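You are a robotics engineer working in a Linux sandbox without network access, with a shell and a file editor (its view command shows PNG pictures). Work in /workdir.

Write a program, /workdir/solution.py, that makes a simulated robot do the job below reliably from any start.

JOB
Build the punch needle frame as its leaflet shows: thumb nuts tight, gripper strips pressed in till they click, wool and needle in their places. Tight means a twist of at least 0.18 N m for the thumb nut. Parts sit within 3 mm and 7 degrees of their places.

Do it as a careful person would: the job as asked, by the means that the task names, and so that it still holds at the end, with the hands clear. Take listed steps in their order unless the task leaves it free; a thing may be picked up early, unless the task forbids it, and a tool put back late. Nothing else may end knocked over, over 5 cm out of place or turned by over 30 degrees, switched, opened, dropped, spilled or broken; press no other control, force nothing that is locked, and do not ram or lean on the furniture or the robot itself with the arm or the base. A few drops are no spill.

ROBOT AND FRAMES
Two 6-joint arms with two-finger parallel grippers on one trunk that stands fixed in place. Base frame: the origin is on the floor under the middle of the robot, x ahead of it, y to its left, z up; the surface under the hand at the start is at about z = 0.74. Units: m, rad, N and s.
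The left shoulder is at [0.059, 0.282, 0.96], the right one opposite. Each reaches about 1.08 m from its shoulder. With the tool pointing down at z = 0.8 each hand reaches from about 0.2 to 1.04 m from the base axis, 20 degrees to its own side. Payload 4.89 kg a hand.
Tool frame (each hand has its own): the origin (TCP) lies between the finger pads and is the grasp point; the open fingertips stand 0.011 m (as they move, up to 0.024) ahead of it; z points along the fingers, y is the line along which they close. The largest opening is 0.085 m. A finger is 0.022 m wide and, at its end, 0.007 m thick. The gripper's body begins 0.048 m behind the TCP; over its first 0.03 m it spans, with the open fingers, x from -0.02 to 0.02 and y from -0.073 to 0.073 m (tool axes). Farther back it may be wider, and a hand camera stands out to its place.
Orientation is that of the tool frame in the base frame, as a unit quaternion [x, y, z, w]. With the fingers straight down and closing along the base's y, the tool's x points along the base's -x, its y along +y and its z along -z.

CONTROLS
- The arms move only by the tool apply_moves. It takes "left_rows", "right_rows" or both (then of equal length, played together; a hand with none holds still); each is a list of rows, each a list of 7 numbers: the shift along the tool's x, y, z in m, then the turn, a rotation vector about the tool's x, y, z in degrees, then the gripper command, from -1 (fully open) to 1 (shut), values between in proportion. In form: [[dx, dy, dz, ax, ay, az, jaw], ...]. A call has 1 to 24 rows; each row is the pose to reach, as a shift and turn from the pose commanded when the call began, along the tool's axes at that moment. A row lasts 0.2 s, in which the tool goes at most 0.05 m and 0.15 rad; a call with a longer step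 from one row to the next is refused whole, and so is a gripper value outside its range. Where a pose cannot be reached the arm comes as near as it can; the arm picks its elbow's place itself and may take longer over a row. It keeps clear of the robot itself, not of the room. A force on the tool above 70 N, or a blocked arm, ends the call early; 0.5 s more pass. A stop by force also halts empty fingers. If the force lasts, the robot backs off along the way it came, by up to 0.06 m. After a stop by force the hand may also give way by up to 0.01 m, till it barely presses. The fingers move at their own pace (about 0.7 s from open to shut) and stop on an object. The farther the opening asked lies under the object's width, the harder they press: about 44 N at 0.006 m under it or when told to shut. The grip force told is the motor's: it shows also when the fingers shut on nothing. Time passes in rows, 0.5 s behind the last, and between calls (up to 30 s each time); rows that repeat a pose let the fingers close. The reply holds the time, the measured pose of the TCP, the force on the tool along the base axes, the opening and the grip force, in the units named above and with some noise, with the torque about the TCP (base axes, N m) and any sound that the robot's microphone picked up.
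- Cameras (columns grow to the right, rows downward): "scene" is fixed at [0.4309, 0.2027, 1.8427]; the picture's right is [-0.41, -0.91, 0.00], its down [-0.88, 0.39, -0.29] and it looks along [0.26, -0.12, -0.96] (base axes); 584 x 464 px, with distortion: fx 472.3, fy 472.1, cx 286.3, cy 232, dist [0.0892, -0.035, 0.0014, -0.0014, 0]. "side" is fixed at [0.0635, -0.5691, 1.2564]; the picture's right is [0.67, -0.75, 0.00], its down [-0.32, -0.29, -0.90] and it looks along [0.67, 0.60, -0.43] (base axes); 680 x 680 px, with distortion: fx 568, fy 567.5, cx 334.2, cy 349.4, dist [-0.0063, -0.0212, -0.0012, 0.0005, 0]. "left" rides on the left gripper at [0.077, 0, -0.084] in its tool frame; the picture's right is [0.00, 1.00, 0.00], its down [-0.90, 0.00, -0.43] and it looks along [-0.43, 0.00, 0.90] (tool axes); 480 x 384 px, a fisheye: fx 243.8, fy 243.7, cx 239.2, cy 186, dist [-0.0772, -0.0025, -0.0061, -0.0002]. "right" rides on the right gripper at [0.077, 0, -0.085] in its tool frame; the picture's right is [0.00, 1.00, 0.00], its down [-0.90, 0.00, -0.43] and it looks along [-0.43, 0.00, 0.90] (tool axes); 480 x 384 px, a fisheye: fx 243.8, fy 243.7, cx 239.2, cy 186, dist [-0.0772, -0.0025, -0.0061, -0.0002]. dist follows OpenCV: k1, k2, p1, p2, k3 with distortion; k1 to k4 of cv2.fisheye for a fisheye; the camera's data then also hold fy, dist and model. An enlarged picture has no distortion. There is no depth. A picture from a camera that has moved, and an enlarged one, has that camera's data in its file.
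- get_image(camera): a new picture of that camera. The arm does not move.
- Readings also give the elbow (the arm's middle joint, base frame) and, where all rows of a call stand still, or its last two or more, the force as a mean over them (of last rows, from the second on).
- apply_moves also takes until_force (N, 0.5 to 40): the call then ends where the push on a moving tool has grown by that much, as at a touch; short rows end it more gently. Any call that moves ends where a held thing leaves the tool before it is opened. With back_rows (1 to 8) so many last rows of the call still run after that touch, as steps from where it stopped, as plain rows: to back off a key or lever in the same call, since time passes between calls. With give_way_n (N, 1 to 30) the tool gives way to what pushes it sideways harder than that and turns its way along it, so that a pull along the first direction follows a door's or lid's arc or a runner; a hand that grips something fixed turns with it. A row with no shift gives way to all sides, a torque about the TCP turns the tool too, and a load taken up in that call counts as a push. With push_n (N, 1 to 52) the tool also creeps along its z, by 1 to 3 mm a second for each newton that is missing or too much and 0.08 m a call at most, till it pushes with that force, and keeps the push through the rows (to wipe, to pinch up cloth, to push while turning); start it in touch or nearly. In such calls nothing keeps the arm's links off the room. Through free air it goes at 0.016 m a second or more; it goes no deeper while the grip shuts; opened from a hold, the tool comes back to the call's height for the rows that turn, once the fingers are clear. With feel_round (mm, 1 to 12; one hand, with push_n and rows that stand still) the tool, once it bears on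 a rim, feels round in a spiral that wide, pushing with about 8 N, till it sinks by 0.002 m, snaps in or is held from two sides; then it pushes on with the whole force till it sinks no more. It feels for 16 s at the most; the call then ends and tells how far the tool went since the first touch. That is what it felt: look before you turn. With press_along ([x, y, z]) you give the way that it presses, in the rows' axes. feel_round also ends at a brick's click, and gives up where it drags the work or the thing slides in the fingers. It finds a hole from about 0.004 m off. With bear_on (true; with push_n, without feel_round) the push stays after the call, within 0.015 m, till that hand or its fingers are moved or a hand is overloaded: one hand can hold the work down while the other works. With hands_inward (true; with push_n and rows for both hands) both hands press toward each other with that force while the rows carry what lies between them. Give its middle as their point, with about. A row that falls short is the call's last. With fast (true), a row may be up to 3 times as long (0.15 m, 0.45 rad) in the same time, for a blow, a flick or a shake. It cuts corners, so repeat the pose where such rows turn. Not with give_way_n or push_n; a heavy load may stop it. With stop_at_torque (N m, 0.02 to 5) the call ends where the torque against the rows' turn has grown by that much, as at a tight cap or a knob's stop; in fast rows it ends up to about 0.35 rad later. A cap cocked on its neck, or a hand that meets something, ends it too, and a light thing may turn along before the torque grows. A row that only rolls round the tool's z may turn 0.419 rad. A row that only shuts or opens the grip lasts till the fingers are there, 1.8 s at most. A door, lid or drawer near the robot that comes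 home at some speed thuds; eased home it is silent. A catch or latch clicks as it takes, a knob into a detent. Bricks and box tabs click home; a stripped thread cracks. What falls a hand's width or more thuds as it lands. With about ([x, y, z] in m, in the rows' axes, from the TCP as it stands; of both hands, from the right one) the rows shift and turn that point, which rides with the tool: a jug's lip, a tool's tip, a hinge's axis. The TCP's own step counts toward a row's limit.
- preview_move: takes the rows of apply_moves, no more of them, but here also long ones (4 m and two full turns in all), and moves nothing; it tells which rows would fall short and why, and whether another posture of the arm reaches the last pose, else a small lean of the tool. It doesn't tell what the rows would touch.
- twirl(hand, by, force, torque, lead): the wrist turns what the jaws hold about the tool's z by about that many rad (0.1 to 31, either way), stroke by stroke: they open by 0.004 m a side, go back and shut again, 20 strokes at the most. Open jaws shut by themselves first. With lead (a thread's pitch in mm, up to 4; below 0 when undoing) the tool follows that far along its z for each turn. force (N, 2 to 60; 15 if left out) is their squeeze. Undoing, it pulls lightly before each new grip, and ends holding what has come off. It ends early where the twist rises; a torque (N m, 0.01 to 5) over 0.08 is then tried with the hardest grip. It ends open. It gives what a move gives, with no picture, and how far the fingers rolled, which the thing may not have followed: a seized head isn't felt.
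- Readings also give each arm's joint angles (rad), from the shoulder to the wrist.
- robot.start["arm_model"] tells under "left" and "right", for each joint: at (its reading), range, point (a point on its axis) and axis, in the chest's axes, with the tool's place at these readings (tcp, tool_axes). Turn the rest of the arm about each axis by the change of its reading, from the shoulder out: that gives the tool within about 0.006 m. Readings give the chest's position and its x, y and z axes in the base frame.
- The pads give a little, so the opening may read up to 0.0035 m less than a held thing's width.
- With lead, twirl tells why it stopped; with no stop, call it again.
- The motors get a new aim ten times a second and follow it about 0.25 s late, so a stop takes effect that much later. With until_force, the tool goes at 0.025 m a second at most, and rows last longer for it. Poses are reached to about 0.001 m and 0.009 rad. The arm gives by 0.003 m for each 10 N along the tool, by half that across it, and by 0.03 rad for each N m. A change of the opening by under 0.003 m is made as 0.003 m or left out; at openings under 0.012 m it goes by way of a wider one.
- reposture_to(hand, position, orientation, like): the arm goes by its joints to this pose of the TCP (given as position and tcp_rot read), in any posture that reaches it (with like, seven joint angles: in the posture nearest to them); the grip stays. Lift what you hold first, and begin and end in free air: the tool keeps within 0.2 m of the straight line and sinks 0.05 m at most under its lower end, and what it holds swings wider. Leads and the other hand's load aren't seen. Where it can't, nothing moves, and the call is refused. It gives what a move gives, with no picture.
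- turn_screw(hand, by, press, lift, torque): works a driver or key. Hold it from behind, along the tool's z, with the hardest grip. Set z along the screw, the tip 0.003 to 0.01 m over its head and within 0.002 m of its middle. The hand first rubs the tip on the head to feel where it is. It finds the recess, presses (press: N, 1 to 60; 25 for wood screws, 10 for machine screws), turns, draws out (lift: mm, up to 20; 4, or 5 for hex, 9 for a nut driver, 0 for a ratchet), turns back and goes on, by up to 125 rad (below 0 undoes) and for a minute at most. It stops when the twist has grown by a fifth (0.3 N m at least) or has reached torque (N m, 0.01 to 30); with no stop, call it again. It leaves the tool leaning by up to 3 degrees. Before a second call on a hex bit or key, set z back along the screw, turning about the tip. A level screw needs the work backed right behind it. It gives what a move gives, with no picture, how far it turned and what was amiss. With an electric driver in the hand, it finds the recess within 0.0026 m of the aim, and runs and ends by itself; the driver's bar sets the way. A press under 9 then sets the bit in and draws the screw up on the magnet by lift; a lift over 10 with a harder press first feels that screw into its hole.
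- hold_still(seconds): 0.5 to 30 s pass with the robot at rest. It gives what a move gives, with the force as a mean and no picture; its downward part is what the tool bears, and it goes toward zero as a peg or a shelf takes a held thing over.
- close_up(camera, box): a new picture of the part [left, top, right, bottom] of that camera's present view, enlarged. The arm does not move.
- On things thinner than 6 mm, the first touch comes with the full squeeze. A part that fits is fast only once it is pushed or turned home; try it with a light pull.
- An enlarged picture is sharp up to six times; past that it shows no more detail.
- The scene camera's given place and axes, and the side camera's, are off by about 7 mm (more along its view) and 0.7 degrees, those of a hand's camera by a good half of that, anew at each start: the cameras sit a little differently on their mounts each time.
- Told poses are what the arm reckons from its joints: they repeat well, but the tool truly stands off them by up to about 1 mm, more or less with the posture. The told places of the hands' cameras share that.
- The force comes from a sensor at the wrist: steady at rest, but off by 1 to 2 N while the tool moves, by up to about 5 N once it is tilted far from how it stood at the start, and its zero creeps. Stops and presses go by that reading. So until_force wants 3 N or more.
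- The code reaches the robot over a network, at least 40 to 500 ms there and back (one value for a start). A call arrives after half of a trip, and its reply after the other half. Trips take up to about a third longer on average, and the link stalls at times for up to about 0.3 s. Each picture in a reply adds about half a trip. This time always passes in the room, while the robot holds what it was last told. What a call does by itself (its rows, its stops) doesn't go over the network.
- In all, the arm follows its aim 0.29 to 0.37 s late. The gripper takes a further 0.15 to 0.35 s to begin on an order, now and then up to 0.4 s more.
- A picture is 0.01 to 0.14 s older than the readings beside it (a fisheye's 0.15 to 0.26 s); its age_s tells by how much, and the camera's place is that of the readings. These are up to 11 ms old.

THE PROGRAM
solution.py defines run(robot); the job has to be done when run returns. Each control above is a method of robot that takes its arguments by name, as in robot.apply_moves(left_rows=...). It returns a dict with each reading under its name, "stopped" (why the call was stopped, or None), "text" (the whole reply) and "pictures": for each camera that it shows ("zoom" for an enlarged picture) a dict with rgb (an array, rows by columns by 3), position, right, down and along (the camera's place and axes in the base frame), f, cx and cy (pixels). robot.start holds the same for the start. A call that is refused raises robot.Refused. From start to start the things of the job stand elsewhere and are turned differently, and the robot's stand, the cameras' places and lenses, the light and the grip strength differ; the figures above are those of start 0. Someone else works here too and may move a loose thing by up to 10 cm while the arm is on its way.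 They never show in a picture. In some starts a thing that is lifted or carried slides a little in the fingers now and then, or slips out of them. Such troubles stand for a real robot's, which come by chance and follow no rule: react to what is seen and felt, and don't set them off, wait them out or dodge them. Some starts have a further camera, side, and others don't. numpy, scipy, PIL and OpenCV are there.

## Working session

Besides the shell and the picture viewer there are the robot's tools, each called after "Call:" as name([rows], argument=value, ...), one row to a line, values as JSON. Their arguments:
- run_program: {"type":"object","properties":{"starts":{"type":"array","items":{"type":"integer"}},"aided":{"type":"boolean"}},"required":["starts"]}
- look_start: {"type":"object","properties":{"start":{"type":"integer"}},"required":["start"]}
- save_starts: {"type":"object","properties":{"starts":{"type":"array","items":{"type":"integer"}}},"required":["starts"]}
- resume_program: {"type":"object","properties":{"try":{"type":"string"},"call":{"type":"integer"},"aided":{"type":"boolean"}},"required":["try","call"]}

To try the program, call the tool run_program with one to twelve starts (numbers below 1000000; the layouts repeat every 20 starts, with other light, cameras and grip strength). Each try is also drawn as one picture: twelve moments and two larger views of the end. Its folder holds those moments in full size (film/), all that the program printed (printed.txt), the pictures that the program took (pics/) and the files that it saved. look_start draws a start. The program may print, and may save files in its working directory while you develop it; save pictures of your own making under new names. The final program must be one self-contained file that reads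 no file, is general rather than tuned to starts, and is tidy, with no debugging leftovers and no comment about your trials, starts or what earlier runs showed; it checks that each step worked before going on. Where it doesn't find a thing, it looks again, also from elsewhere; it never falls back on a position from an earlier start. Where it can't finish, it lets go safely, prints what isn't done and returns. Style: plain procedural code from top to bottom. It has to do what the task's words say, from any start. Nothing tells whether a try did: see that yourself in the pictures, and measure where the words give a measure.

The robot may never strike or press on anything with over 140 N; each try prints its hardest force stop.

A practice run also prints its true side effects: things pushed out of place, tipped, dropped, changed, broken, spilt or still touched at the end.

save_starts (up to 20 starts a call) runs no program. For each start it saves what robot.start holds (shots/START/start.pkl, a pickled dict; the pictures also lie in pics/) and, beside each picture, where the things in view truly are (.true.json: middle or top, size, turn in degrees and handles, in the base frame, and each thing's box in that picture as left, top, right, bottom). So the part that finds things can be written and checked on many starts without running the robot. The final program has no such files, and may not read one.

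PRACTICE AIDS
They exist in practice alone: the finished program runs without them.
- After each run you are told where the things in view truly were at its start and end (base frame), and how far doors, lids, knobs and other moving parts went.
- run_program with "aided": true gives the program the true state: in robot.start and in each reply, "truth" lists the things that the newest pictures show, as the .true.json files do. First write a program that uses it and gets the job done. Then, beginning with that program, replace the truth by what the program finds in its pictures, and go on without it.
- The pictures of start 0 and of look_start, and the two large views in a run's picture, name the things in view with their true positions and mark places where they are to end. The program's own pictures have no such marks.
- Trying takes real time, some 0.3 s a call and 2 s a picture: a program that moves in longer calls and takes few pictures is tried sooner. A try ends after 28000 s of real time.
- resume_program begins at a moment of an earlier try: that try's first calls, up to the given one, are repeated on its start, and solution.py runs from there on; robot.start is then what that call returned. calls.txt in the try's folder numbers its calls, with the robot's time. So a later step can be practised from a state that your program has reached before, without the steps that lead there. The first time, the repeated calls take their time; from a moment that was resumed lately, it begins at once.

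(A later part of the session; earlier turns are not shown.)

Call:
run_program(starts=[100,101,102,103,104,105,106,107,108,109,110,111])

```text
start 100: the program ran to its end; ended at 1834 s after 816 calls; force stops 0; side effects: none; picture: runs/026_start100/film.png
truly, at the start (base frame, m): frame base middle [0.799, 0.06, 0.763], turned -88.0 degrees; frame leg middle [0.61, -0.349, 0.813], turned -90.0 degrees; frame leg middle [0.682, -0.349, 0.813], turned -90.0 degrees; frame leg middle [0.754, -0.348, 0.813], turned -90.0 degrees; frame leg middle [0.826, -0.348, 0.813], turned -90.0 degrees; long rail middle [0.754, 0.491, 0.756], turned -11.0 degrees; long rail middle [0.743, 0.434, 0.756], turned -11.0 degrees; short rail middle [0.721, 0.389, 0.756], turned 166.0 degrees; short rail middle [0.721, 0.321, 0.756], turned -11.0 degrees; wool spindle middle [0.818, -0.248, 0.791], turned -90.0 degrees; rug wool cake middle [0.609, -0.042, 0.767], turned -59.0 degrees; rug needle middle [0.818, -0.293, 0.809], turned -90.0 degrees; thumb nut middle [0.623, 0.197, 0.754], turned -94.0 degrees; thumb nut middle [0.561, 0.1, 0.748], turned 41.0 degrees; thumb nut middle [0.638, 0.106, 0.754], turned 159.0 degrees; thumb nut middle [0.612, 0.024, 0.754], turned -94.0 degrees
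truly, at the end (base frame, m): frame base middle [0.799, 0.061, 0.763], turned -87.0 degrees; frame leg middle [0.719, -0.026, 0.809], turned -89.0 degrees; frame leg middle [0.707, 0.204, 0.809], turned -88.0 degrees; frame leg middle [0.888, -0.018, 0.809], turned -88.0 degrees; frame leg middle [0.877, 0.212, 0.809], turned 1.0 degrees; long rail middle [0.712, 0.09, 0.849], turned -87.0 degrees; long rail middle [0.882, 0.098, 0.849], turned -88.0 degrees; short rail middle [0.791, 0.209, 0.849], turned -177.0 degrees; short rail middle [0.803, -0.021, 0.849], turned 3.0 degrees; wool spindle middle [0.866, -0.07, 0.787], turned -146.0 degrees; rug wool cake middle [0.866, -0.068, 0.785], turned -176.0 degrees; rug needle middle [0.746, -0.076, 0.809], turned -117.0 degrees; thumb nut middle [0.877, 0.212, 0.867], turned -108.0 degrees; thumb nut middle [0.719, -0.026, 0.867], turned -2.0 degrees; thumb nut middle [0.707, 0.204, 0.867], turned 151.0 degrees; thumb nut middle [0.888, -0.018, 0.867], turned -101.0 degrees
[815] DONE 19 3872s

start 101: the program ran to its end; ended at 1931 s after 860 calls; force stops 0; side effects: none; picture: runs/026_start101/film.png
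truly, at the start (base frame, m): frame base middle [0.757, 0.162, 0.763], turned -91.0 degrees; frame leg middle [0.595, -0.271, 0.813], turned -83.0 degrees; frame leg middle [0.667, -0.262, 0.813], turned -83.0 degrees; frame leg middle [0.738, -0.253, 0.813], turned -83.0 degrees; frame leg middle [0.81, -0.245, 0.813], turned -83.0 degrees; long rail middle [0.721, 0.601, 0.756], turned -10.0 degrees; long rail middle [0.711, 0.544, 0.756], turned -10.0 degrees; short rail middle [0.701, 0.487, 0.756], turned -10.0 degrees; short rail middle [0.691, 0.43, 0.756], turned -10.0 degrees; wool spindle middle [0.79, -0.146, 0.791], turned -83.0 degrees; rug wool cake middle [0.543, 0.056, 0.767], turned -98.0 degrees; rug needle middle [0.795, -0.191, 0.809], turned -83.0 degrees; thumb nut middle [0.565, 0.325, 0.754], turned 10.0 degrees; thumb nut middle [0.564, 0.262, 0.754], turned -10.0 degrees; thumb nut middle [0.587, 0.21, 0.754], turned 118.0 degrees; thumb nut middle [0.555, 0.136, 0.754], turned -98.0 degrees
truly, at the end (base frame, m): frame base middle [0.757, 0.161, 0.763], turned -91.0 degrees; frame leg middle [0.671, 0.079, 0.809], turned -92.0 degrees; frame leg middle [0.673, 0.31, 0.809], turned -2.0 degrees; frame leg middle [0.841, 0.077, 0.809], turned -92.0 degrees; frame leg middle [0.843, 0.308, 0.809], turned -2.0 degrees; long rail middle [0.671, 0.195, 0.849], turned -91.0 degrees; long rail middle [0.842, 0.193, 0.849], turned -91.0 degrees; short rail middle [0.757, 0.309, 0.849], turned -1.0 degrees; short rail middle [0.755, 0.079, 0.849], turned -1.0 degrees; wool spindle middle [0.816, 0.026, 0.788], turned -138.0 degrees; rug wool cake middle [0.817, 0.027, 0.785], turned -165.0 degrees; rug needle middle [0.695, 0.027, 0.809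], turned -31.0 degrees; thumb nut middle [0.673, 0.31, 0.867], turned -10.0 degrees; thumb nut middle [0.671, 0.079, 0.867], turned -64.0 degrees; thumb nut middle [0.843, 0.308, 0.867], turned 98.0 degrees; thumb nut middle [0.841, 0.077, 0.867], turned -91.0 degrees
[250] Setback: the short rail has slipped out.
[304] Setback: the short rail has slipped out.
[859] DONE 19 4126s

start 102: the program ran to its end; ended at 2020 s after 822 calls; force stops 0; side effects: none; picture: runs/026_start102/film.png
truly, at the start (base frame, m): frame base middle [0.749, 0.208, 0.763], turned -93.0 degrees; frame leg middle [0.574, -0.195, 0.813], turned -90.0 degrees; frame leg middle [0.646, -0.195, 0.813], turned -90.0 degrees; frame leg middle [0.718, -0.195, 0.813], turned -90.0 degrees; frame leg middle [0.79, -0.195, 0.813], turned -90.0 degrees; long rail middle [0.708, 0.662, 0.756], turned -12.0 degrees; long rail middle [0.696, 0.605, 0.756], turned -12.0 degrees; short rail middle [0.684, 0.548, 0.756], turned -12.0 degrees; short rail middle [0.697, 0.484, 0.756], turned -15.0 degrees; wool spindle middle [0.782, -0.095, 0.791], turned -90.0 degrees; rug wool cake middle [0.551, 0.092, 0.767], turned -87.0 degrees; rug needle middle [0.782, -0.14, 0.809], turned -90.0 degrees; thumb nut middle [0.548, 0.345, 0.754], turned 141.0 degrees; thumb nut middle [0.539, 0.288, 0.754], turned -87.0 degrees; thumb nut middle [0.534, 0.245, 0.754], turned -166.0 degrees; thumb nut middle [0.546, 0.172, 0.754], turned -87.0 degrees
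truly, at the end (base frame, m): frame base middle [0.749, 0.208, 0.763], turned -93.0 degrees; frame leg middle [0.659, 0.13, 0.809], turned -95.0 degrees; frame leg middle [0.672, 0.36, 0.809], turned -94.0 degrees; frame leg middle [0.829, 0.12, 0.809], turned -95.0 degrees; frame leg middle [0.841, 0.35, 0.809], turned -5.0 degrees; long rail middle [0.666, 0.244, 0.849], turned -93.0 degrees; long rail middle [0.836, 0.236, 0.849], turned -93.0 degrees; short rail middle [0.757, 0.355, 0.849], turned -3.0 degrees; short rail middle [0.744, 0.125, 0.849], turned -3.0 degrees; wool spindle middle [0.801, 0.07, 0.787], turned -34.0 degrees; rug wool cake middle [0.802, 0.071, 0.785], turned -150.0 degrees; rug needle middle [0.681, 0.077, 0.809], turned -4.0 degrees; thumb nut middle [0.841, 0.35, 0.867], turned 115.0 degrees; thumb nut middle [0.672, 0.36, 0.867], turned -135.0 degrees; thumb nut middle [0.659, 0.13, 0.867], turned 171.0 degrees; thumb nut middle [0.829, 0.12, 0.867], turned -109.0 degrees
[821] DONE 19 3816s

start 103: the program ran to its end; ended at 2325 s after 954 calls; force stops 0; side effects: none; picture: runs/026_start103/film.png
truly, at the start (base frame, m): frame base middle [0.664, 0.203, 0.763], turned -90.0 degrees; frame leg middle [0.495, -0.211, 0.813], turned -87.0 degrees; frame leg middle [0.567, -0.208, 0.813], turned -87.0 degrees; frame leg middle [0.638, -0.205, 0.813], turned -87.0 degrees; frame leg middle [0.71, -0.202, 0.813], turned -87.0 degrees; long rail middle [0.623, 0.611, 0.756], turned 1.0 degrees; long rail middle [0.624, 0.553, 0.756], turned 1.0 degrees; short rail middle [0.625, 0.495, 0.756], turned 1.0 degrees; short rail middle [0.657, 0.441, 0.756], turned 0.0 degrees; wool spindle middle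 [0.698, -0.102, 0.791], turned -87.0 degrees; rug wool cake middle [0.466, 0.085, 0.767], turned -92.0 degrees; rug needle middle [0.7, -0.147, 0.809], turned -87.0 degrees; thumb nut middle [0.472, 0.34, 0.754], turned -92.0 degrees; thumb nut middle [0.471, 0.282, 0.754], turned -92.0 degrees; thumb nut middle [0.489, 0.234, 0.754], turned -135.0 degrees; thumb nut middle [0.484, 0.155, 0.754], turned 98.0 degrees
truly, at the end (base frame, m): frame base middle [0.664, 0.203, 0.763], turned -90.0 degrees; frame leg middle [0.578, 0.121, 0.809], turned -93.0 degrees; frame leg middle [0.58, 0.351, 0.809], turned -92.0 degrees; frame leg middle [0.748, 0.12, 0.809], turned -93.0 degrees; frame leg middle [0.749, 0.35, 0.809], turned -2.0 degrees; long rail middle [0.578, 0.236, 0.849], turned -91.0 degrees; long rail middle [0.749, 0.235, 0.849], turned -91.0 degrees; short rail middle [0.664, 0.351, 0.849], turned -1.0 degrees; short rail middle [0.662, 0.121, 0.849], turned 0.0 degrees; wool spindle middle [0.723, 0.068, 0.787], turned -59.0 degrees; rug wool cake middle [0.723, 0.069, 0.785], turned -153.0 degrees; rug needle middle [0.602, 0.069, 0.809], turned -88.0 degrees; thumb nut middle [0.749, 0.35, 0.867], turned -111.0 degrees; thumb nut middle [0.58, 0.351, 0.867], turned -118.0 degrees; thumb nut middle [0.578, 0.121, 0.867], turned 174.0 degrees; thumb nut middle [0.748, 0.12, 0.867], turned 77.0 degrees
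[330] Setback: the fingers missed the short rail.
[374] Setback: the short rail does not sit in its place.
[911] Setback: the needle has been moved.
[953] DONE 19 4476s

start 104: the program ran to its end; ended at 2126 s after 830 calls; force stops 0; side effects: none; picture: runs/026_start104/film.png
truly, at the start (base frame, m): frame base middle [0.698, 0.014, 0.763], turned -91.0 degrees; frame leg middle [0.528, -0.396, 0.813], turned -90.0 degrees; frame leg middle [0.6, -0.396, 0.813], turned -90.0 degrees; frame leg middle [0.672, -0.395, 0.813], turned -90.0 degrees; frame leg middle [0.744, -0.395, 0.813], turned -90.0 degrees; long rail middle [0.648, 0.433, 0.756], turned 5.0 degrees; long rail middle [0.653, 0.375, 0.756], turned 5.0 degrees; short rail middle [0.658, 0.318, 0.756], turned 5.0 degrees; short rail middle [0.663, 0.26, 0.756], turned 5.0 degrees; wool spindle middle [0.735, -0.295, 0.791], turned -90.0 degrees; rug wool cake middle [0.511, -0.098, 0.767], turned -91.0 degrees; rug needle middle [0.735, -0.34, 0.809], turned -90.0 degrees; thumb nut middle [0.457, 0.107, 0.748], turned 43.0 degrees; thumb nut middle [0.515, 0.099, 0.754], turned -91.0 degrees; thumb nut middle [0.513, 0.041, 0.754], turned -91.0 degrees; thumb nut middle [0.512, -0.017, 0.754], turned -91.0 degrees
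truly, at the end (base frame, m): frame base middle [0.697, 0.013, 0.763], turned -91.0 degrees; frame leg middle [0.61, -0.068, 0.809], turned -94.0 degrees; frame leg middle [0.616, 0.162, 0.809], turned -93.0 degrees; frame leg middle [0.78, -0.073, 0.809], turned -93.0 degrees; frame leg middle [0.786, 0.157, 0.809], turned -4.0 degrees; long rail middle [0.612, 0.046, 0.849], turned -92.0 degrees; long rail middle [0.782, 0.043, 0.849], turned -91.0 degrees; short rail middle [0.7, 0.16, 0.849], turned -1.0 degrees; short rail middle [0.694, -0.07, 0.849], turned -1.0 degrees; wool spindle middle [0.754, -0.124, 0.787], turned -32.0 degrees; rug wool cake middle [0.753, -0.123, 0.785], turned -153.0 degrees; rug needle middle [0.634, -0.121, 0.809], turned -121.0 degrees; thumb nut middle [0.61, -0.068, 0.867], turned -8.0 degrees; thumb nut middle [0.786, 0.157, 0.867], turned -85.0 degrees; thumb nut middle [0.616, 0.162, 0.867], turned -116.0 degrees; thumb nut middle [0.78, -0.073, 0.867], turned -113.0 degrees
[829] DONE 19 4403s

start 105: the program ran to its end; ended at 2772 s after 1097 calls; force stops 0; side effects: none; picture: runs/026_start105/film.png
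truly, at the start (base frame, m): frame base middle [0.631, 0.108, 0.763], turned -90.0 degrees; frame leg middle [0.47, -0.325, 0.813], turned -83.0 degrees; frame leg middle [0.541, -0.316, 0.813], turned -83.0 degrees; frame leg middle [0.613, -0.307, 0.813], turned -83.0 degrees; frame leg middle [0.684, -0.299, 0.813], turned -83.0 degrees; long rail middle [0.572, 0.541, 0.756], turned 7.0 degrees; long rail middle [0.579, 0.483, 0.756], turned 7.0 degrees; short rail middle [0.585, 0.426, 0.756], turned 7.0 degrees; short rail middle [0.592, 0.368, 0.756], turned 7.0 degrees; wool spindle middle [0.664, -0.2, 0.791], turned -83.0 degrees; rug wool cake middle [0.46, -0.01, 0.767], turned -90.0 degrees; rug needle middle [0.669, -0.245, 0.809], turned -83.0 degrees; thumb nut middle [0.46, 0.245, 0.754], turned -90.0 degrees; thumb nut middle [0.476, 0.119, 0.754], turned -135.0 degrees; thumb nut middle [0.402, 0.06, 0.748], turned -170.0 degrees; thumb nut middle [0.466, 0.182, 0.754], turned -162.0 degrees
truly, at the end (base frame, m): frame base middle [0.632, 0.107, 0.763], turned -90.0 degrees; frame leg middle [0.547, 0.024, 0.809], turned -92.0 degrees; frame leg middle [0.547, 0.254, 0.809], turned 0.0 degrees; frame leg middle [0.717, 0.024, 0.809], turned -91.0 degrees; frame leg middle [0.717, 0.255, 0.809], turned 0.0 degrees; long rail middle [0.546, 0.139, 0.849], turned -90.0 degrees; long rail middle [0.717, 0.14, 0.849], turned -90.0 degrees; short rail middle [0.633, 0.255, 0.849], turned 0.0 degrees; short rail middle [0.631, 0.024, 0.849], turned 0.0 degrees; wool spindle middle [0.692, -0.027, 0.787], turned 73.0 degrees; rug wool cake middle [0.692, -0.025, 0.785], turned -148.0 degrees; rug needle middle [0.572, -0.028, 0.809], turned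 -120.0 degrees; thumb nut middle [0.717, 0.255, 0.867], turned -108.0 degrees; thumb nut middle [0.717, 0.024, 0.867], turned 179.0 degrees; thumb nut middle [0.547, 0.024, 0.867], turned 140.0 degrees; thumb nut middle [0.547, 0.254, 0.868], turned -148.0 degrees
[264] Setback: the short rail has slipped out.
[285] Setback: the fingertips did not find what they were to slide.
[305] Setback: the fingertips did not find what they were to slide.
[1096] DONE 19 5472s

start 106: the program ran to its end; ended at 2124 s after 949 calls; force stops 0; side effects: none; picture: runs/026_start106/film.png
truly, at the start (base frame, m): frame base middle [0.769, 0.161, 0.763], turned -89.0 degrees; frame leg middle [0.559, -0.255, 0.813], turned -86.0 degrees; frame leg middle [0.631, -0.25, 0.813], turned -86.0 degrees; frame leg middle [0.703, -0.246, 0.813], turned -86.0 degrees; frame leg middle [0.775, -0.241, 0.813], turned -86.0 degrees; long rail middle [0.66, 0.607, 0.756], turned 5.0 degrees; long rail middle [0.664, 0.549, 0.756], turned 5.0 degrees; short rail middle [0.669, 0.492, 0.756], turned 5.0 degrees; short rail middle [0.674, 0.434, 0.756], turned 5.0 degrees; wool spindle middle [0.761, -0.142, 0.791], turned -86.0 degrees; rug wool cake middle [0.577, 0.047, 0.767], turned -82.0 degrees; rug needle middle [0.763, -0.187, 0.809], turned -86.0 degrees; thumb nut middle [0.564, 0.289, 0.754], turned 91.0 degrees; thumb nut middle [0.551, 0.243, 0.754], turned -82.0 degrees; thumb nut middle [0.578, 0.2, 0.754], turned 47.0 degrees; thumb nut middle [0.549, 0.107, 0.754], turned 33.0 degrees
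truly, at the end (base frame, m): frame base middle [0.766, 0.161, 0.763], turned -89.0 degrees; frame leg middle [0.683, 0.076, 0.809], turned -91.0 degrees; frame leg middle [0.678, 0.305, 0.809], turned -91.0 degrees; frame leg middle [0.853, 0.08, 0.809], turned -91.0 degrees; frame leg middle [0.848, 0.31, 0.809], turned -1.0 degrees; long rail middle [0.68, 0.19, 0.849], turned -89.0 degrees; long rail middle [0.851, 0.195, 0.849], turned -89.0 degrees; short rail middle [0.763, 0.308, 0.849], turned 1.0 degrees; short rail middle [0.768, 0.077, 0.849], turned 2.0 degrees; wool spindle middle [0.829, 0.027, 0.787], turned -58.0 degrees; rug wool cake middle [0.83, 0.028, 0.785], turned -141.0 degrees; rug needle middle [0.71, 0.024, 0.809], turned -118.0 degrees; thumb nut middle [0.848, 0.31, 0.867], turned 68.0 degrees; thumb nut middle [0.678, 0.305, 0.867], turned -102.0 degrees; thumb nut middle [0.853, 0.08, 0.867], turned 30.0 degrees; thumb nut middle [0.683, 0.076, 0.867], turned -15.0 degrees
[76] Setback: the leg has slipped out.
[134] Setback: the leg has slipped out.
[473] Setback: the base did not show where it was.
[751] Setback: the long strip has slipped out.
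[948] DONE 19 4219s

start 107: the program ran to its end; ended at 2343 s after 955 calls; force stops 0; side effects: none; picture: runs/026_start107/film.png
truly, at the start (base frame, m): frame base middle [0.629, 0.114, 0.763], turned -91.0 degrees; frame leg middle [0.501, -0.291, 0.813], turned -91.0 degrees; frame leg middle [0.573, -0.292, 0.813], turned -91.0 degrees; frame leg middle [0.645, -0.293, 0.813], turned -91.0 degrees; frame leg middle [0.717, -0.294, 0.813], turned -91.0 degrees; long rail middle [0.592, 0.565, 0.756], turned 5.0 degrees; long rail middle [0.597, 0.507, 0.756], turned 5.0 degrees; short rail middle [0.602, 0.449, 0.756], turned 5.0 degrees; short rail middle [0.608, 0.392, 0.756], turned 5.0 degrees; wool spindle middle [0.71, -0.193, 0.791], turned -91.0 degrees; rug wool cake middle [0.46, -0.01, 0.767], turned -90.0 degrees; rug needle middle [0.71, -0.238, 0.809], turned -91.0 degrees; thumb nut middle [0.473, 0.235, 0.754], turned 166.0 degrees; thumb nut middle [0.47, 0.179, 0.754], turned 17.0 degrees; thumb nut middle [0.46, 0.129, 0.754], turned -90.0 degrees; thumb nut middle [0.461, 0.054, 0.754], turned -145.0 degrees
truly, at the end (base frame, m): frame base middle [0.629, 0.115, 0.763], turned -90.0 degrees; frame leg middle [0.543, 0.032, 0.809], turned -92.0 degrees; frame leg middle [0.544, 0.262, 0.809], turned -1.0 degrees; frame leg middle [0.713, 0.031, 0.809], turned -92.0 degrees; frame leg middle [0.715, 0.261, 0.809], turned -2.0 degrees; long rail middle [0.544, 0.147, 0.849], turned -90.0 degrees; long rail middle [0.714, 0.147, 0.849], turned -91.0 degrees; short rail middle [0.629, 0.262, 0.849], turned -1.0 degrees; short rail middle [0.628, 0.032, 0.849], turned 0.0 degrees; wool spindle middle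 [0.688, -0.021, 0.787], turned 92.0 degrees; rug wool cake middle [0.688, -0.021, 0.785], turned -150.0 degrees; rug needle middle [0.568, -0.021, 0.809], turned -122.0 degrees; thumb nut middle [0.715, 0.261, 0.867], turned 146.0 degrees; thumb nut middle [0.544, 0.262, 0.867], turned 3.0 degrees; thumb nut middle [0.543, 0.032, 0.867], turned -108.0 degrees; thumb nut middle [0.713, 0.031, 0.867], turned 166.0 degrees
[48] Setback: the spindle has slipped out.
[505] Setback: the fingers missed the nut.
[768] Setback: the short strip has slipped out.
[954] DONE 19 4480s

start 108: the program ran to its end; ended at 1993 s after 911 calls; force stops 0; side effects: none; picture: runs/026_start108/film.png
truly, at the start (base frame, m): frame base middle [0.79, 0.011, 0.763], turned -87.0 degrees; frame leg middle [0.661, -0.412, 0.813], turned -87.0 degrees; frame leg middle [0.733, -0.408, 0.813], turned -87.0 degrees; frame leg middle [0.805, -0.405, 0.813], turned -87.0 degrees; frame leg middle [0.876, -0.402, 0.813], turned -87.0 degrees; long rail middle [0.711, 0.461, 0.756], turned 23.0 degrees; long rail middle [0.734, 0.408, 0.756], turned 23.0 degrees; short rail middle [0.756, 0.354, 0.756], turned 23.0 degrees; short rail middle [0.779, 0.301, 0.756], turned 23.0 degrees; wool spindle middle [0.864, -0.302, 0.791], turned -87.0 degrees; rug wool cake middle [0.602, -0.127, 0.767], turned -175.0 degrees; rug needle middle [0.866, -0.347, 0.809], turned -87.0 degrees; thumb nut middle [0.593, 0.04, 0.754], turned 75.0 degrees; thumb nut middle [0.61, 0.087, 0.754], turned -90.0 degrees; thumb nut middle [0.554, 0.106, 0.748], turned -20.0 degrees; thumb nut middle [0.61, -0.029, 0.754], turned -90.0 degrees
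truly, at the end (base frame, m): frame base middle [0.789, 0.011, 0.763], turned -87.0 degrees; frame leg middle [0.707, -0.076, 0.809], turned -89.0 degrees; frame leg middle [0.697, 0.154, 0.809], turned -89.0 degrees; frame leg middle [0.878, -0.068, 0.809], turned -89.0 degrees; frame leg middle [0.867, 0.162, 0.809], turned 1.0 degrees; long rail middle [0.703, 0.039, 0.849], turned -87.0 degrees; long rail middle [0.872, 0.048, 0.849], turned -87.0 degrees; short rail middle [0.783, 0.159, 0.849], turned 3.0 degrees; short rail middle [0.792, -0.072, 0.849], turned 3.0 degrees; wool spindle middle [0.855, -0.121, 0.787], turned -27.0 degrees; rug wool cake middle [0.856, -0.119, 0.785], turned 69.0 degrees; rug needle middle [0.735, -0.127, 0.809], turned -118.0 degrees; thumb nut middle [0.707, -0.076, 0.867], turned 24.0 degrees; thumb nut middle [0.867, 0.162, 0.867], turned -76.0 degrees; thumb nut middle [0.697, 0.154, 0.867], turned -37.0 degrees; thumb nut middle [0.878, -0.068, 0.867], turned -135.0 degrees
[217] Setback: the long rail has slipped out.
[325] Setback: the short rail has slipped out.
[755] Setback: the short strip cannot be put there as it is held.
[910] DONE 19 4021s

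start 109: the program ran to its end; ended at 2057 s after 907 calls; force stops 0; side effects: none; picture: runs/026_start109/film.png
truly, at the start (base frame, m): frame base middle [0.782, 0.21, 0.763], turned -90.0 degrees; frame leg middle [0.651, -0.223, 0.813], turned -82.0 degrees; frame leg middle [0.722, -0.213, 0.813], turned -82.0 degrees; frame leg middle [0.793, -0.203, 0.813], turned -82.0 degrees; frame leg middle [0.865, -0.193, 0.813], turned -82.0 degrees; long rail middle [0.743, 0.62, 0.756], turned -4.0 degrees; long rail middle [0.74, 0.562, 0.756], turned -4.0 degrees; short rail middle [0.736, 0.504, 0.756], turned -4.0 degrees; short rail middle [0.732, 0.447, 0.756], turned -4.0 degrees; wool spindle middle [0.843, -0.095, 0.791], turned -82.0 degrees; rug wool cake middle [0.616, 0.079, 0.767], turned -36.0 degrees; rug needle middle [0.849, -0.14, 0.809], turned -82.0 degrees; thumb nut middle [0.611, 0.334, 0.754], turned -3.0 degrees; thumb nut middle [0.6, 0.244, 0.754], turned -149.0 degrees; thumb nut middle [0.553, 0.312, 0.748], turned 71.0 degrees; thumb nut middle [0.615, 0.154, 0.754], turned 24.0 degrees
truly, at the end (base frame, m): frame base middle [0.782, 0.21, 0.763], turned -90.0 degrees; frame leg middle [0.697, 0.127, 0.809], turned -92.0 degrees; frame leg middle [0.698, 0.357, 0.809], turned -91.0 degrees; frame leg middle [0.867, 0.126, 0.809], turned 0.0 degrees; frame leg middle [0.867, 0.357, 0.809], turned -1.0 degrees; long rail middle [0.697, 0.242, 0.849], turned -90.0 degrees; long rail middle [0.867, 0.242, 0.849], turned -90.0 degrees; short rail middle [0.782, 0.357, 0.849], turned 0.0 degrees; short rail middle [0.782, 0.127, 0.849], turned 0.0 degrees; wool spindle middle [0.842, 0.075, 0.787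], turned -55.0 degrees; rug wool cake middle [0.843, 0.075, 0.785], turned -97.0 degrees; rug needle middle [0.723, 0.075, 0.809], turned -120.0 degrees; thumb nut middle [0.867, 0.357, 0.867], turned -27.0 degrees; thumb nut middle [0.697, 0.127, 0.867], turned -168.0 degrees; thumb nut middle [0.698, 0.357, 0.867], turned 60.0 degrees; thumb nut middle [0.867, 0.126, 0.867], turned -27.0 degrees
[783] Setback: the fingers missed the short strip.
[906] DONE 19 3984s

start 110: the program ran to its end; ended at 1994 s after 869 calls; force stops 0; side effects: none; picture: runs/026_start110/film.png
truly, at the start (base frame, m): frame base middle [0.795, 0.103, 0.763], turned -89.0 degrees; frame leg middle [0.624, -0.295, 0.813], turned -90.0 degrees; frame leg middle [0.696, -0.295, 0.813], turned -90.0 degrees; frame leg middle [0.768, -0.295, 0.813], turned -90.0 degrees; frame leg middle [0.84, -0.295, 0.813], turned -90.0 degrees; long rail middle [0.76, 0.522, 0.756], turned 1.0 degrees; long rail middle [0.761, 0.464, 0.756], turned 1.0 degrees; short rail middle [0.761, 0.406, 0.756], turned 1.0 degrees; short rail middle [0.762, 0.348, 0.756], turned 1.0 degrees; wool spindle middle [0.832, -0.195, 0.791], turned -90.0 degrees; rug wool cake middle [0.6, 0.002, 0.767], turned -93.0 degrees; rug needle middle [0.832, -0.24, 0.809], turned -90.0 degrees; thumb nut middle [0.612, 0.257, 0.754], turned -93.0 degrees; thumb nut middle [0.609, 0.199, 0.754], turned -93.0 degrees; thumb nut middle [0.606, 0.141, 0.754], turned -93.0 degrees; thumb nut middle [0.603, 0.083, 0.754], turned -93.0 degrees
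truly, at the end (base frame, m): frame base middle [0.796, 0.104, 0.763], turned -89.0 degrees; frame leg middle [0.713, 0.019, 0.809], turned -90.0 degrees; frame leg middle [0.708, 0.249, 0.809], turned -91.0 degrees; frame leg middle [0.883, 0.023, 0.809], turned -91.0 degrees; frame leg middle [0.878, 0.252, 0.809], turned -1.0 degrees; long rail middle [0.71, 0.134, 0.849], turned -89.0 degrees; long rail middle [0.881, 0.138, 0.849], turned -89.0 degrees; short rail middle [0.793, 0.251, 0.849], turned 1.0 degrees; short rail middle [0.797, 0.021, 0.849], turned 1.0 degrees; wool spindle middle [0.858, -0.03, 0.787], turned -119.0 degrees; rug wool cake middle [0.858, -0.029, 0.785], turned 149.0 degrees; rug needle middle [0.739, -0.033, 0.809], turned -118.0 degrees; thumb nut middle [0.878, 0.252, 0.867], turned -115.0 degrees; thumb nut middle [0.708, 0.249, 0.867], turned -114.0 degrees; thumb nut middle [0.713, 0.019, 0.867], turned -111.0 degrees; thumb nut middle [0.883, 0.023, 0.867], turned -109.0 degrees
[868] DONE 19 4032s

start 111: the program ran to its end; ended at 2280 s after 1029 calls; force stops 0; side effects: none; picture: runs/026_start111/film.png
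truly, at the start (base frame, m): frame base middle [0.689, 0.204, 0.763], turned -89.0 degrees; frame leg middle [0.512, -0.218, 0.813], turned -86.0 degrees; frame leg middle [0.584, -0.213, 0.813], turned -86.0 degrees; frame leg middle [0.656, -0.208, 0.813], turned -86.0 degrees; frame leg middle [0.728, -0.203, 0.813], turned -86.0 degrees; long rail middle [0.631, 0.665, 0.756], turned 14.0 degrees; long rail middle [0.645, 0.609, 0.756], turned 14.0 degrees; short rail middle [0.66, 0.553, 0.756], turned 14.0 degrees; short rail middle [0.674, 0.497, 0.756], turned 14.0 degrees; wool spindle middle [0.713, -0.104, 0.791], turned -86.0 degrees; rug wool cake middle [0.51, 0.09, 0.767], turned -90.0 degrees; rug needle middle [0.716, -0.149, 0.809], turned -86.0 degrees; thumb nut middle [0.51, 0.345, 0.754], turned -90.0 degrees; thumb nut middle [0.453, 0.321, 0.748], turned -106.0 degrees; thumb nut middle [0.51, 0.229, 0.754], turned -90.0 degrees; thumb nut middle [0.51, 0.171, 0.754], turned -90.0 degrees
truly, at the end (base frame, m): frame base middle [0.69, 0.204, 0.763], turned -89.0 degrees; frame leg middle [0.607, 0.119, 0.809], turned -91.0 degrees; frame leg middle [0.602, 0.349, 0.809], turned 0.0 degrees; frame leg middle [0.777, 0.123, 0.809], turned -91.0 degrees; frame leg middle [0.772, 0.353, 0.809], turned 0.0 degrees; long rail middle [0.604, 0.234, 0.849], turned -89.0 degrees; long rail middle [0.775, 0.238, 0.849], turned -89.0 degrees; short rail middle [0.686, 0.351, 0.849], turned 2.0 degrees; short rail middle [0.692, 0.121, 0.849], turned 2.0 degrees; wool spindle middle [0.753, 0.07, 0.787], turned -60.0 degrees; rug wool cake middle [0.753, 0.071, 0.785], turned -149.0 degrees; rug needle middle [0.634, 0.067, 0.809], turned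 -90.0 degrees; thumb nut middle [0.772, 0.353, 0.867], turned -108.0 degrees; thumb nut middle [0.602, 0.349, 0.867], turned -122.0 degrees; thumb nut middle [0.607, 0.119, 0.867], turned -61.0 degrees; thumb nut middle [0.777, 0.123, 0.867], turned -111.0 degrees
[471] Setback: the nut has slipped out.
[600] Setback: the nut does not go in.
[856] Setback: the fingers missed the short strip.
[1028] DONE 19 4525s
```

```bash
cd /workdir; ls runs/026_start105; cat /tmp/sv.txt; for r in runs/026_*; do echo $r; grep -E "tap |tight" $r/log.txt | cut -c1-150; done
```

```text
calls.txt
ck00.pkl
ck01.pkl
ck02.pkl
ck03.pkl
ck04.pkl
ck05.pkl
ck06.pkl
ck07.pkl
ck08.pkl
ck09.pkl
ck10.pkl
ck11.pkl
ck12.pkl
ck13.pkl
ck14.pkl
ck15.pkl
ck16.pkl
ck17.pkl
ck18.pkl
ck99.pkl
film
film.png
log.txt
pics
pics.pkl
printed.txt
solution.py
021_start60 25s {'stud': 0} [] []
021_start64 28s {'stud': 0} [] []
021_start65 33s {'stud': 0} [] []
021_start66 72s {'stud': 0} [] []
021_start68 205s {'stud': 0} [] []
021_start69 44s {'stud': 0} [] []
021_start70 29s {'stud': 0} [] []
021_start72 36s {'stud': 0} [] []
021_start73 40s {'stud': 0} [] []
021_start74 35s {'stud': 0} [] []
021_start76 33s {'stud': 0} [] []
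025_start81 35s {'stud': 0} [] []
025_start82 34s {'stud': 0} [] []
025_start83 37s {'stud': 0} [] []
025_start87 38s {'stud': 0} [] []
025_start91 36s {'stud': 0} [] []
025_start92 32s {'stud': 0} [] []
025_start94 35s {'stud': 0} [] []
025_start95 33s {'stud': 0} [] []
025_start96 29s {'stud': 0} [] []
025_start97 35s {'stud': 0} [] []
025_start98 26s {'stud': 0} [] []
025_start99 27s {'stud': 0} [] []
runs/026_start100
[349]    tap 0.1 -> 0.1 taps 0 [ 0.  -0.4  0.1] [ 0.3 -0.4  0.1]
[393]     tight [0.06, 0.04, 0.33] [0.1, -0.1, 3.4] calls 44
[425]    tap 0.6 -> 0.7 taps 0 [0.4 0.3 0.5] [0.7 0.1 0.6]
[468]     tight [0.22, 0.01, 0.35] [-2.3, 4.6, 1.8] calls 43
[495]    tap 1.6 -> 1.6 taps 0 [ 0.  -0.   1.5] [0.1 0.1 1.5]
[539]     tight [0.14, 0.09, 0.33] [-4.0, 0.1, 2.5] calls 44
[566]    tap 0.7 -> 0.7 taps 0 [0.  0.2 0.7] [ 0.1 -0.1  0.7]
[610]     tight [0.02, 0.01, 0.34] [-3.9, 1.6, -0.2] calls 44
runs/026_start101
[368]    tap 0.1 -> 0.1 taps 0 [ 0.2 -0.4 -0. ] [0.4 0.  0.1]
[413]     tight [-0.14, -0.08, 0.33] [-0.7, 0.5, 1.6] calls 45
[442]    tap 0.7 -> 0.7 taps 0 [0.2 0.1 0.7] [ 0.5 -0.4  0.7]
[486]     tight [-0.04, 0.07, 0.37] [-2.4, 2.7, 3.2] calls 44
[515]    tap 1.7 -> 1.6 taps 0 [ 0.1 -0.3  1.6] [-0.3 -0.4  1.6]
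[560]     tight [0.0, -0.08, 0.34] [0.5, -0.2, 0.9] calls 45
[589]    tap -0.4 -> -0.4 taps 0 [ 0.5 -0.2 -0.4] [ 0.9 -0.1 -0.4]
[634]     tight [0.3, 0.01, 0.32] [-4.2, 5.4, 2.6] calls 45
runs/026_start102
[322]    tap 0.7 -> 0.7 taps 0 [ 0.  -0.1  0.6] [-0.  -0.1  0.6]
[366]     tight [0.09, 0.05, 0.3] [1.7, 2.8, 1.4] calls 44
[395]    tap 0.7 -> 0.7 taps 0 [0.3 0.1 0.7] [0.6 0.  0.7]
[440]     tight [-0.03, -0.04, 0.37] [0.1, -0.1, 0.0] calls 45
[469]    tap 0.9 -> 0.9 taps 0 [0.7 0.1 0.9] [0.5 0.  0.9]
[517]     tight [0.05, -0.01, 0.3] [-0.7, -0.2, -0.2] calls 48
[546]    tap -0.0 -> 0.0 taps 0 [ 0.2  0.1 -0.1] [ 0.5  0.1 -0. ]
[590]     tight [0.19, 0.2, 0.36] [-3.9, 3.4, 2.9] calls 44
runs/026_start103
[438]    tap -0.3 -> -0.3 taps 0 [ 0.2 -0.1 -0.4] [ 0.3 -0.1 -0.4]
[485]     tight [0.03, 0.02, 0.33] [-2.9, 1.6, -0.1] calls 47
[514]    tap -0.2 -> -0.2 taps 0 [ 0.3  0.1 -0.2] [ 0.3  0.1 -0.2]
[558]     tight [0.1, 0.12, 0.36] [-1.4, -2.7, -0.2] calls 44
[587]    tap 0.7 -> 0.7 taps 0 [-0.5  0.2  0.7] [-0.4  0.5  0.7]
[636]     tight [0.0, 0.09, 0.41] [0.6, -0.4, -0.7] calls 49
[665]    tap 0.5 -> 0.4 taps 0 [0.1 0.2 0.4] [0.1 0.2 0.4]
[709]     tight [0.16, 0.17, 0.39] [-3.2, 7.3, 2.4] calls 44
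runs/026_start104
[338]    tap 0.4 -> 0.4 taps 0 [0.1 0.1 0.4] [0.1 0.1 0.4]
[387]     tight [-0.03, 0.02, 0.35] [3.3, -0.3, -0.1] calls 49
[417]    tap 0.7 -> 0.7 taps 0 [0.  0.1 0.6] [ 0.  -0.   0.6]
[464]     tight [-0.07, 0.08, 0.33] [0.7, 0.5, 0.0] calls 47
[494]    tap 1.2 -> 1.2 taps 0 [0.2 0.  1.1] [ 0.  -0.2  1.1]
[543]     tight [0.06, -0.08, 0.38] [-0.9, 0.1, 0.0] calls 49
[572]    tap 0.9 -> 0.9 taps 0 [0.2 0.  0.9] [-0.2  0.3  0.9]
[616]     tight [-0.03, 0.14, 0.33] [0.3, 0.3, 0.8] calls 44
runs/026_start105
[559]    tap 0.5 -> 0.6 taps 0 [0.1 0.1 0.5] [0.4 0.2 0.5]
[607]     tight [-0.04, -0.05, 0.3] [-0.7, -0.2, -0.1] calls 48
[635]    tap 0.7 -> 0.6 taps 0 [ 0.6 -0.6  0.6] [ 0.3 -0.5  0.5]
[679]     tight [0.15, -0.03, 0.27] [-0.5, 3.5, 1.4] calls 44
[710]    tap 5.8 -> -1.4 taps 1 [-0.2 -0.   5.8] [ 2.  -0.1 -1.4]
[753]     tight [-0.11, -0.36, 0.32] [-14.1, 10.7, 32.9] calls 43
[782]    tap 0.3 -> 0.3 taps 0 [-0.2  0.2  0.3] [-0.3  0.1  0.2]
[826]     tight [0.17, 0.08, 0.3] [-5.8, 5.5, 0.3] calls 44
runs/026_start106
[418]    tap -0.0 -> -0.0 taps 0 [ 0.4 -0.3 -0. ] [ 0.2 -0.5 -0.1]
[465]     tight [0.11, -0.05, 0.37] [3.5, -0.5, 2.3] calls 47
[499]     tight [0.16, -0.03, 0.35] [0.9, 1.1, 0.4] calls 5
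[529]    tap 0.3 -> 0.3 taps 0 [ 0.1 -0.2  0.3] [ 0.3 -0.5  0.3]
[572]     tight [0.07, -0.05, 0.34] [-0.4, -0.4, 0.6] calls 43
[600]    tap 1.1 -> 1.1 taps 0 [-0.4  0.3  1. ] [-0.4  0.1  1. ]
[645]     tight [0.03, -0.1, 0.35] [-0.3, 0.0, 0.7] calls 45
[673]    tap 1.1 -> 1.0 taps 0 [ 0.2 -0.1  1. ] [0.2 0.2 1. ]
[720]     tight [0.04, -0.09, 0.34] [-0.4, -0.5, 0.3] calls 47
runs/026_start107
[365]    tap -0.2 -> -0.1 taps 0 [ 0.6  0.2 -0.2] [ 0.9  0.1 -0.1]
[410]     tight [0.06, -0.06, 0.32] [3.0, -2.1, -0.9] calls 45
[441]    tap 0.3 -> 0.3 taps 0 [0.3 0.5 0.3] [0.3 0.1 0.2]
[485]     tight [0.1, -0.1, 0.29] [-1.9, -1.2, 0.2] calls 44
[541]    tap 0.7 -> 0.7 taps 0 [-0.4 -0.7  0.7] [-0.2 -0.4  0.7]
[599]     tight [-0.13, -0.03, 0.3] [4.1, 0.0, 0.2] calls 58
[628]    tap 0.2 -> 0.2 taps 0 [0.1 0.2 0.2] [-0.1 -0.   0.2]
[675]     tight [-0.11, -0.01, 0.32] [-1.3, 3.8, 0.2] calls 47
runs/026_start108
[391]    tap 0.3 -> 0.3 taps 0 [ 0.4 -0.5  0.2] [ 0.6 -0.3  0.3]
[436]     tight [0.12, -0.14, 0.36] [-1.0, -0.7, -0.2] calls 45
[466]    tap -0.7 -> -0.6 taps 0 [ 0.7  0.  -0.7] [ 0.4 -0.2 -0.7]
[511]     tight [-0.04, 0.0, 0.31] [-1.3, 0.3, -0.5] calls 45
[539]    tap 0.6 -> 0.6 taps 0 [ 0.1 -0.3  0.6] [-0.3 -0.3  0.5]
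[583]     tight [0.13, 0.08, 0.35] [-7.2, 0.8, 2.1] calls 44
[614]    tap 1.0 -> 1.0 taps 0 [0.1 0.2 1. ] [0.3 0.  1. ]
[659]     tight [0.01, -0.02, 0.35] [-2.9, 5.3, 0.3] calls 45
runs/026_start109
[376]    tap 0.1 -> 0.1 taps 0 [ 0.7 -0.   0.1] [ 0.4 -0.1  0. ]
[424]     tight [0.0, 0.06, 0.38] [0.1, 0.0, 0.6] calls 48
[452]    tap -0.4 -> -0.3 taps 0 [ 0.9  0.1 -0.5] [ 0.9  0.2 -0.4]
[494]     tight [0.0, 0.21, 0.36] [-2.3, 1.9, 1.3] calls 42
[522]    tap 0.6 -> 0.6 taps 0 [-0.1 -0.2  0.6] [-0.2  0.   0.6]
[567]     tight [-0.07, 0.04, 0.32] [-2.9, 3.5, 1.3] calls 45
[598]    tap 0.7 -> 0.7 taps 0 [0.4 0.2 0.7] [0.1 0.3 0.6]
[643]     tight [0.05, 0.09, 0.36] [-6.4, -2.0, -0.2] calls 45
runs/026_start110
[346]    tap 0.7 -> 0.6 taps 0 [-0.2  0.   0.6] [-0.2 -0.   0.6]
[396]     tight [-0.07, -0.06, 0.37] [-0.8, 0.5, 0.5] calls 50
[426]    tap 0.7 -> 0.8 taps 0 [-0.1 -0.4  0.6] [ 0.3 -0.2  0.8]
[472]     tight [0.09, 0.12, 0.33] [-2.0, -0.7, 0.3] calls 46
[502]    tap 0.7 -> 0.7 taps 0 [ 0.2 -0.5  0.7] [ 0.  -0.6  0.7]
[546]     tight [0.14, 0.1, 0.37] [-5.2, 7.8, 3.5] calls 44
[574]    tap 0.2 -> 0.2 taps 0 [ 0.2 -0.1  0.2] [ 0.1 -0.4  0.2]
[618]     tight [-0.03, 0.19, 0.36] [0.6, -0.2, 2.3] calls 44
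runs/026_start111
[331]    tap 0.0 -> 0.0 taps 0 [ 0.1 -0.2 -0.1] [ 0.3 -0.4 -0.1]
[378]     tight [0.11, 0.03, 0.32] [-0.4, -0.6, 0.9] calls 47
[406]    tap -0.0 -> -0.0 taps 0 [ 0.5  0.  -0.1] [ 0.5  0.2 -0.1]
[453]     tight [0.03, 0.02, 0.37] [-3.7, 1.8, 3.1] calls 47
[557]    tap 8.3 -> 7.6 taps 16 [-0.  -0.1  8.3] [-2.2  0.2  7.6]
[599]    tap 7.7 -> 7.6 taps 16 [-0.   0.2  7.7] [-1.7 -1.5  7.5]
[642]    tap 0.4 -> 0.5 taps 0 [-0.2  0.1  0.4] [0.4 0.  0.5]
[685]     tight [0.05, -0.07, 0.29] [-3.0, 1.7, 0.5] calls 43
[715]    tap 0.3 -> 0.2 taps 0 [0.2 0.4 0.2] [-0.1  0.3  0.2]
[758]     tight [-0.02, 0.19, 0.32] [-8.8, 1.2, 2.2] calls 43
```

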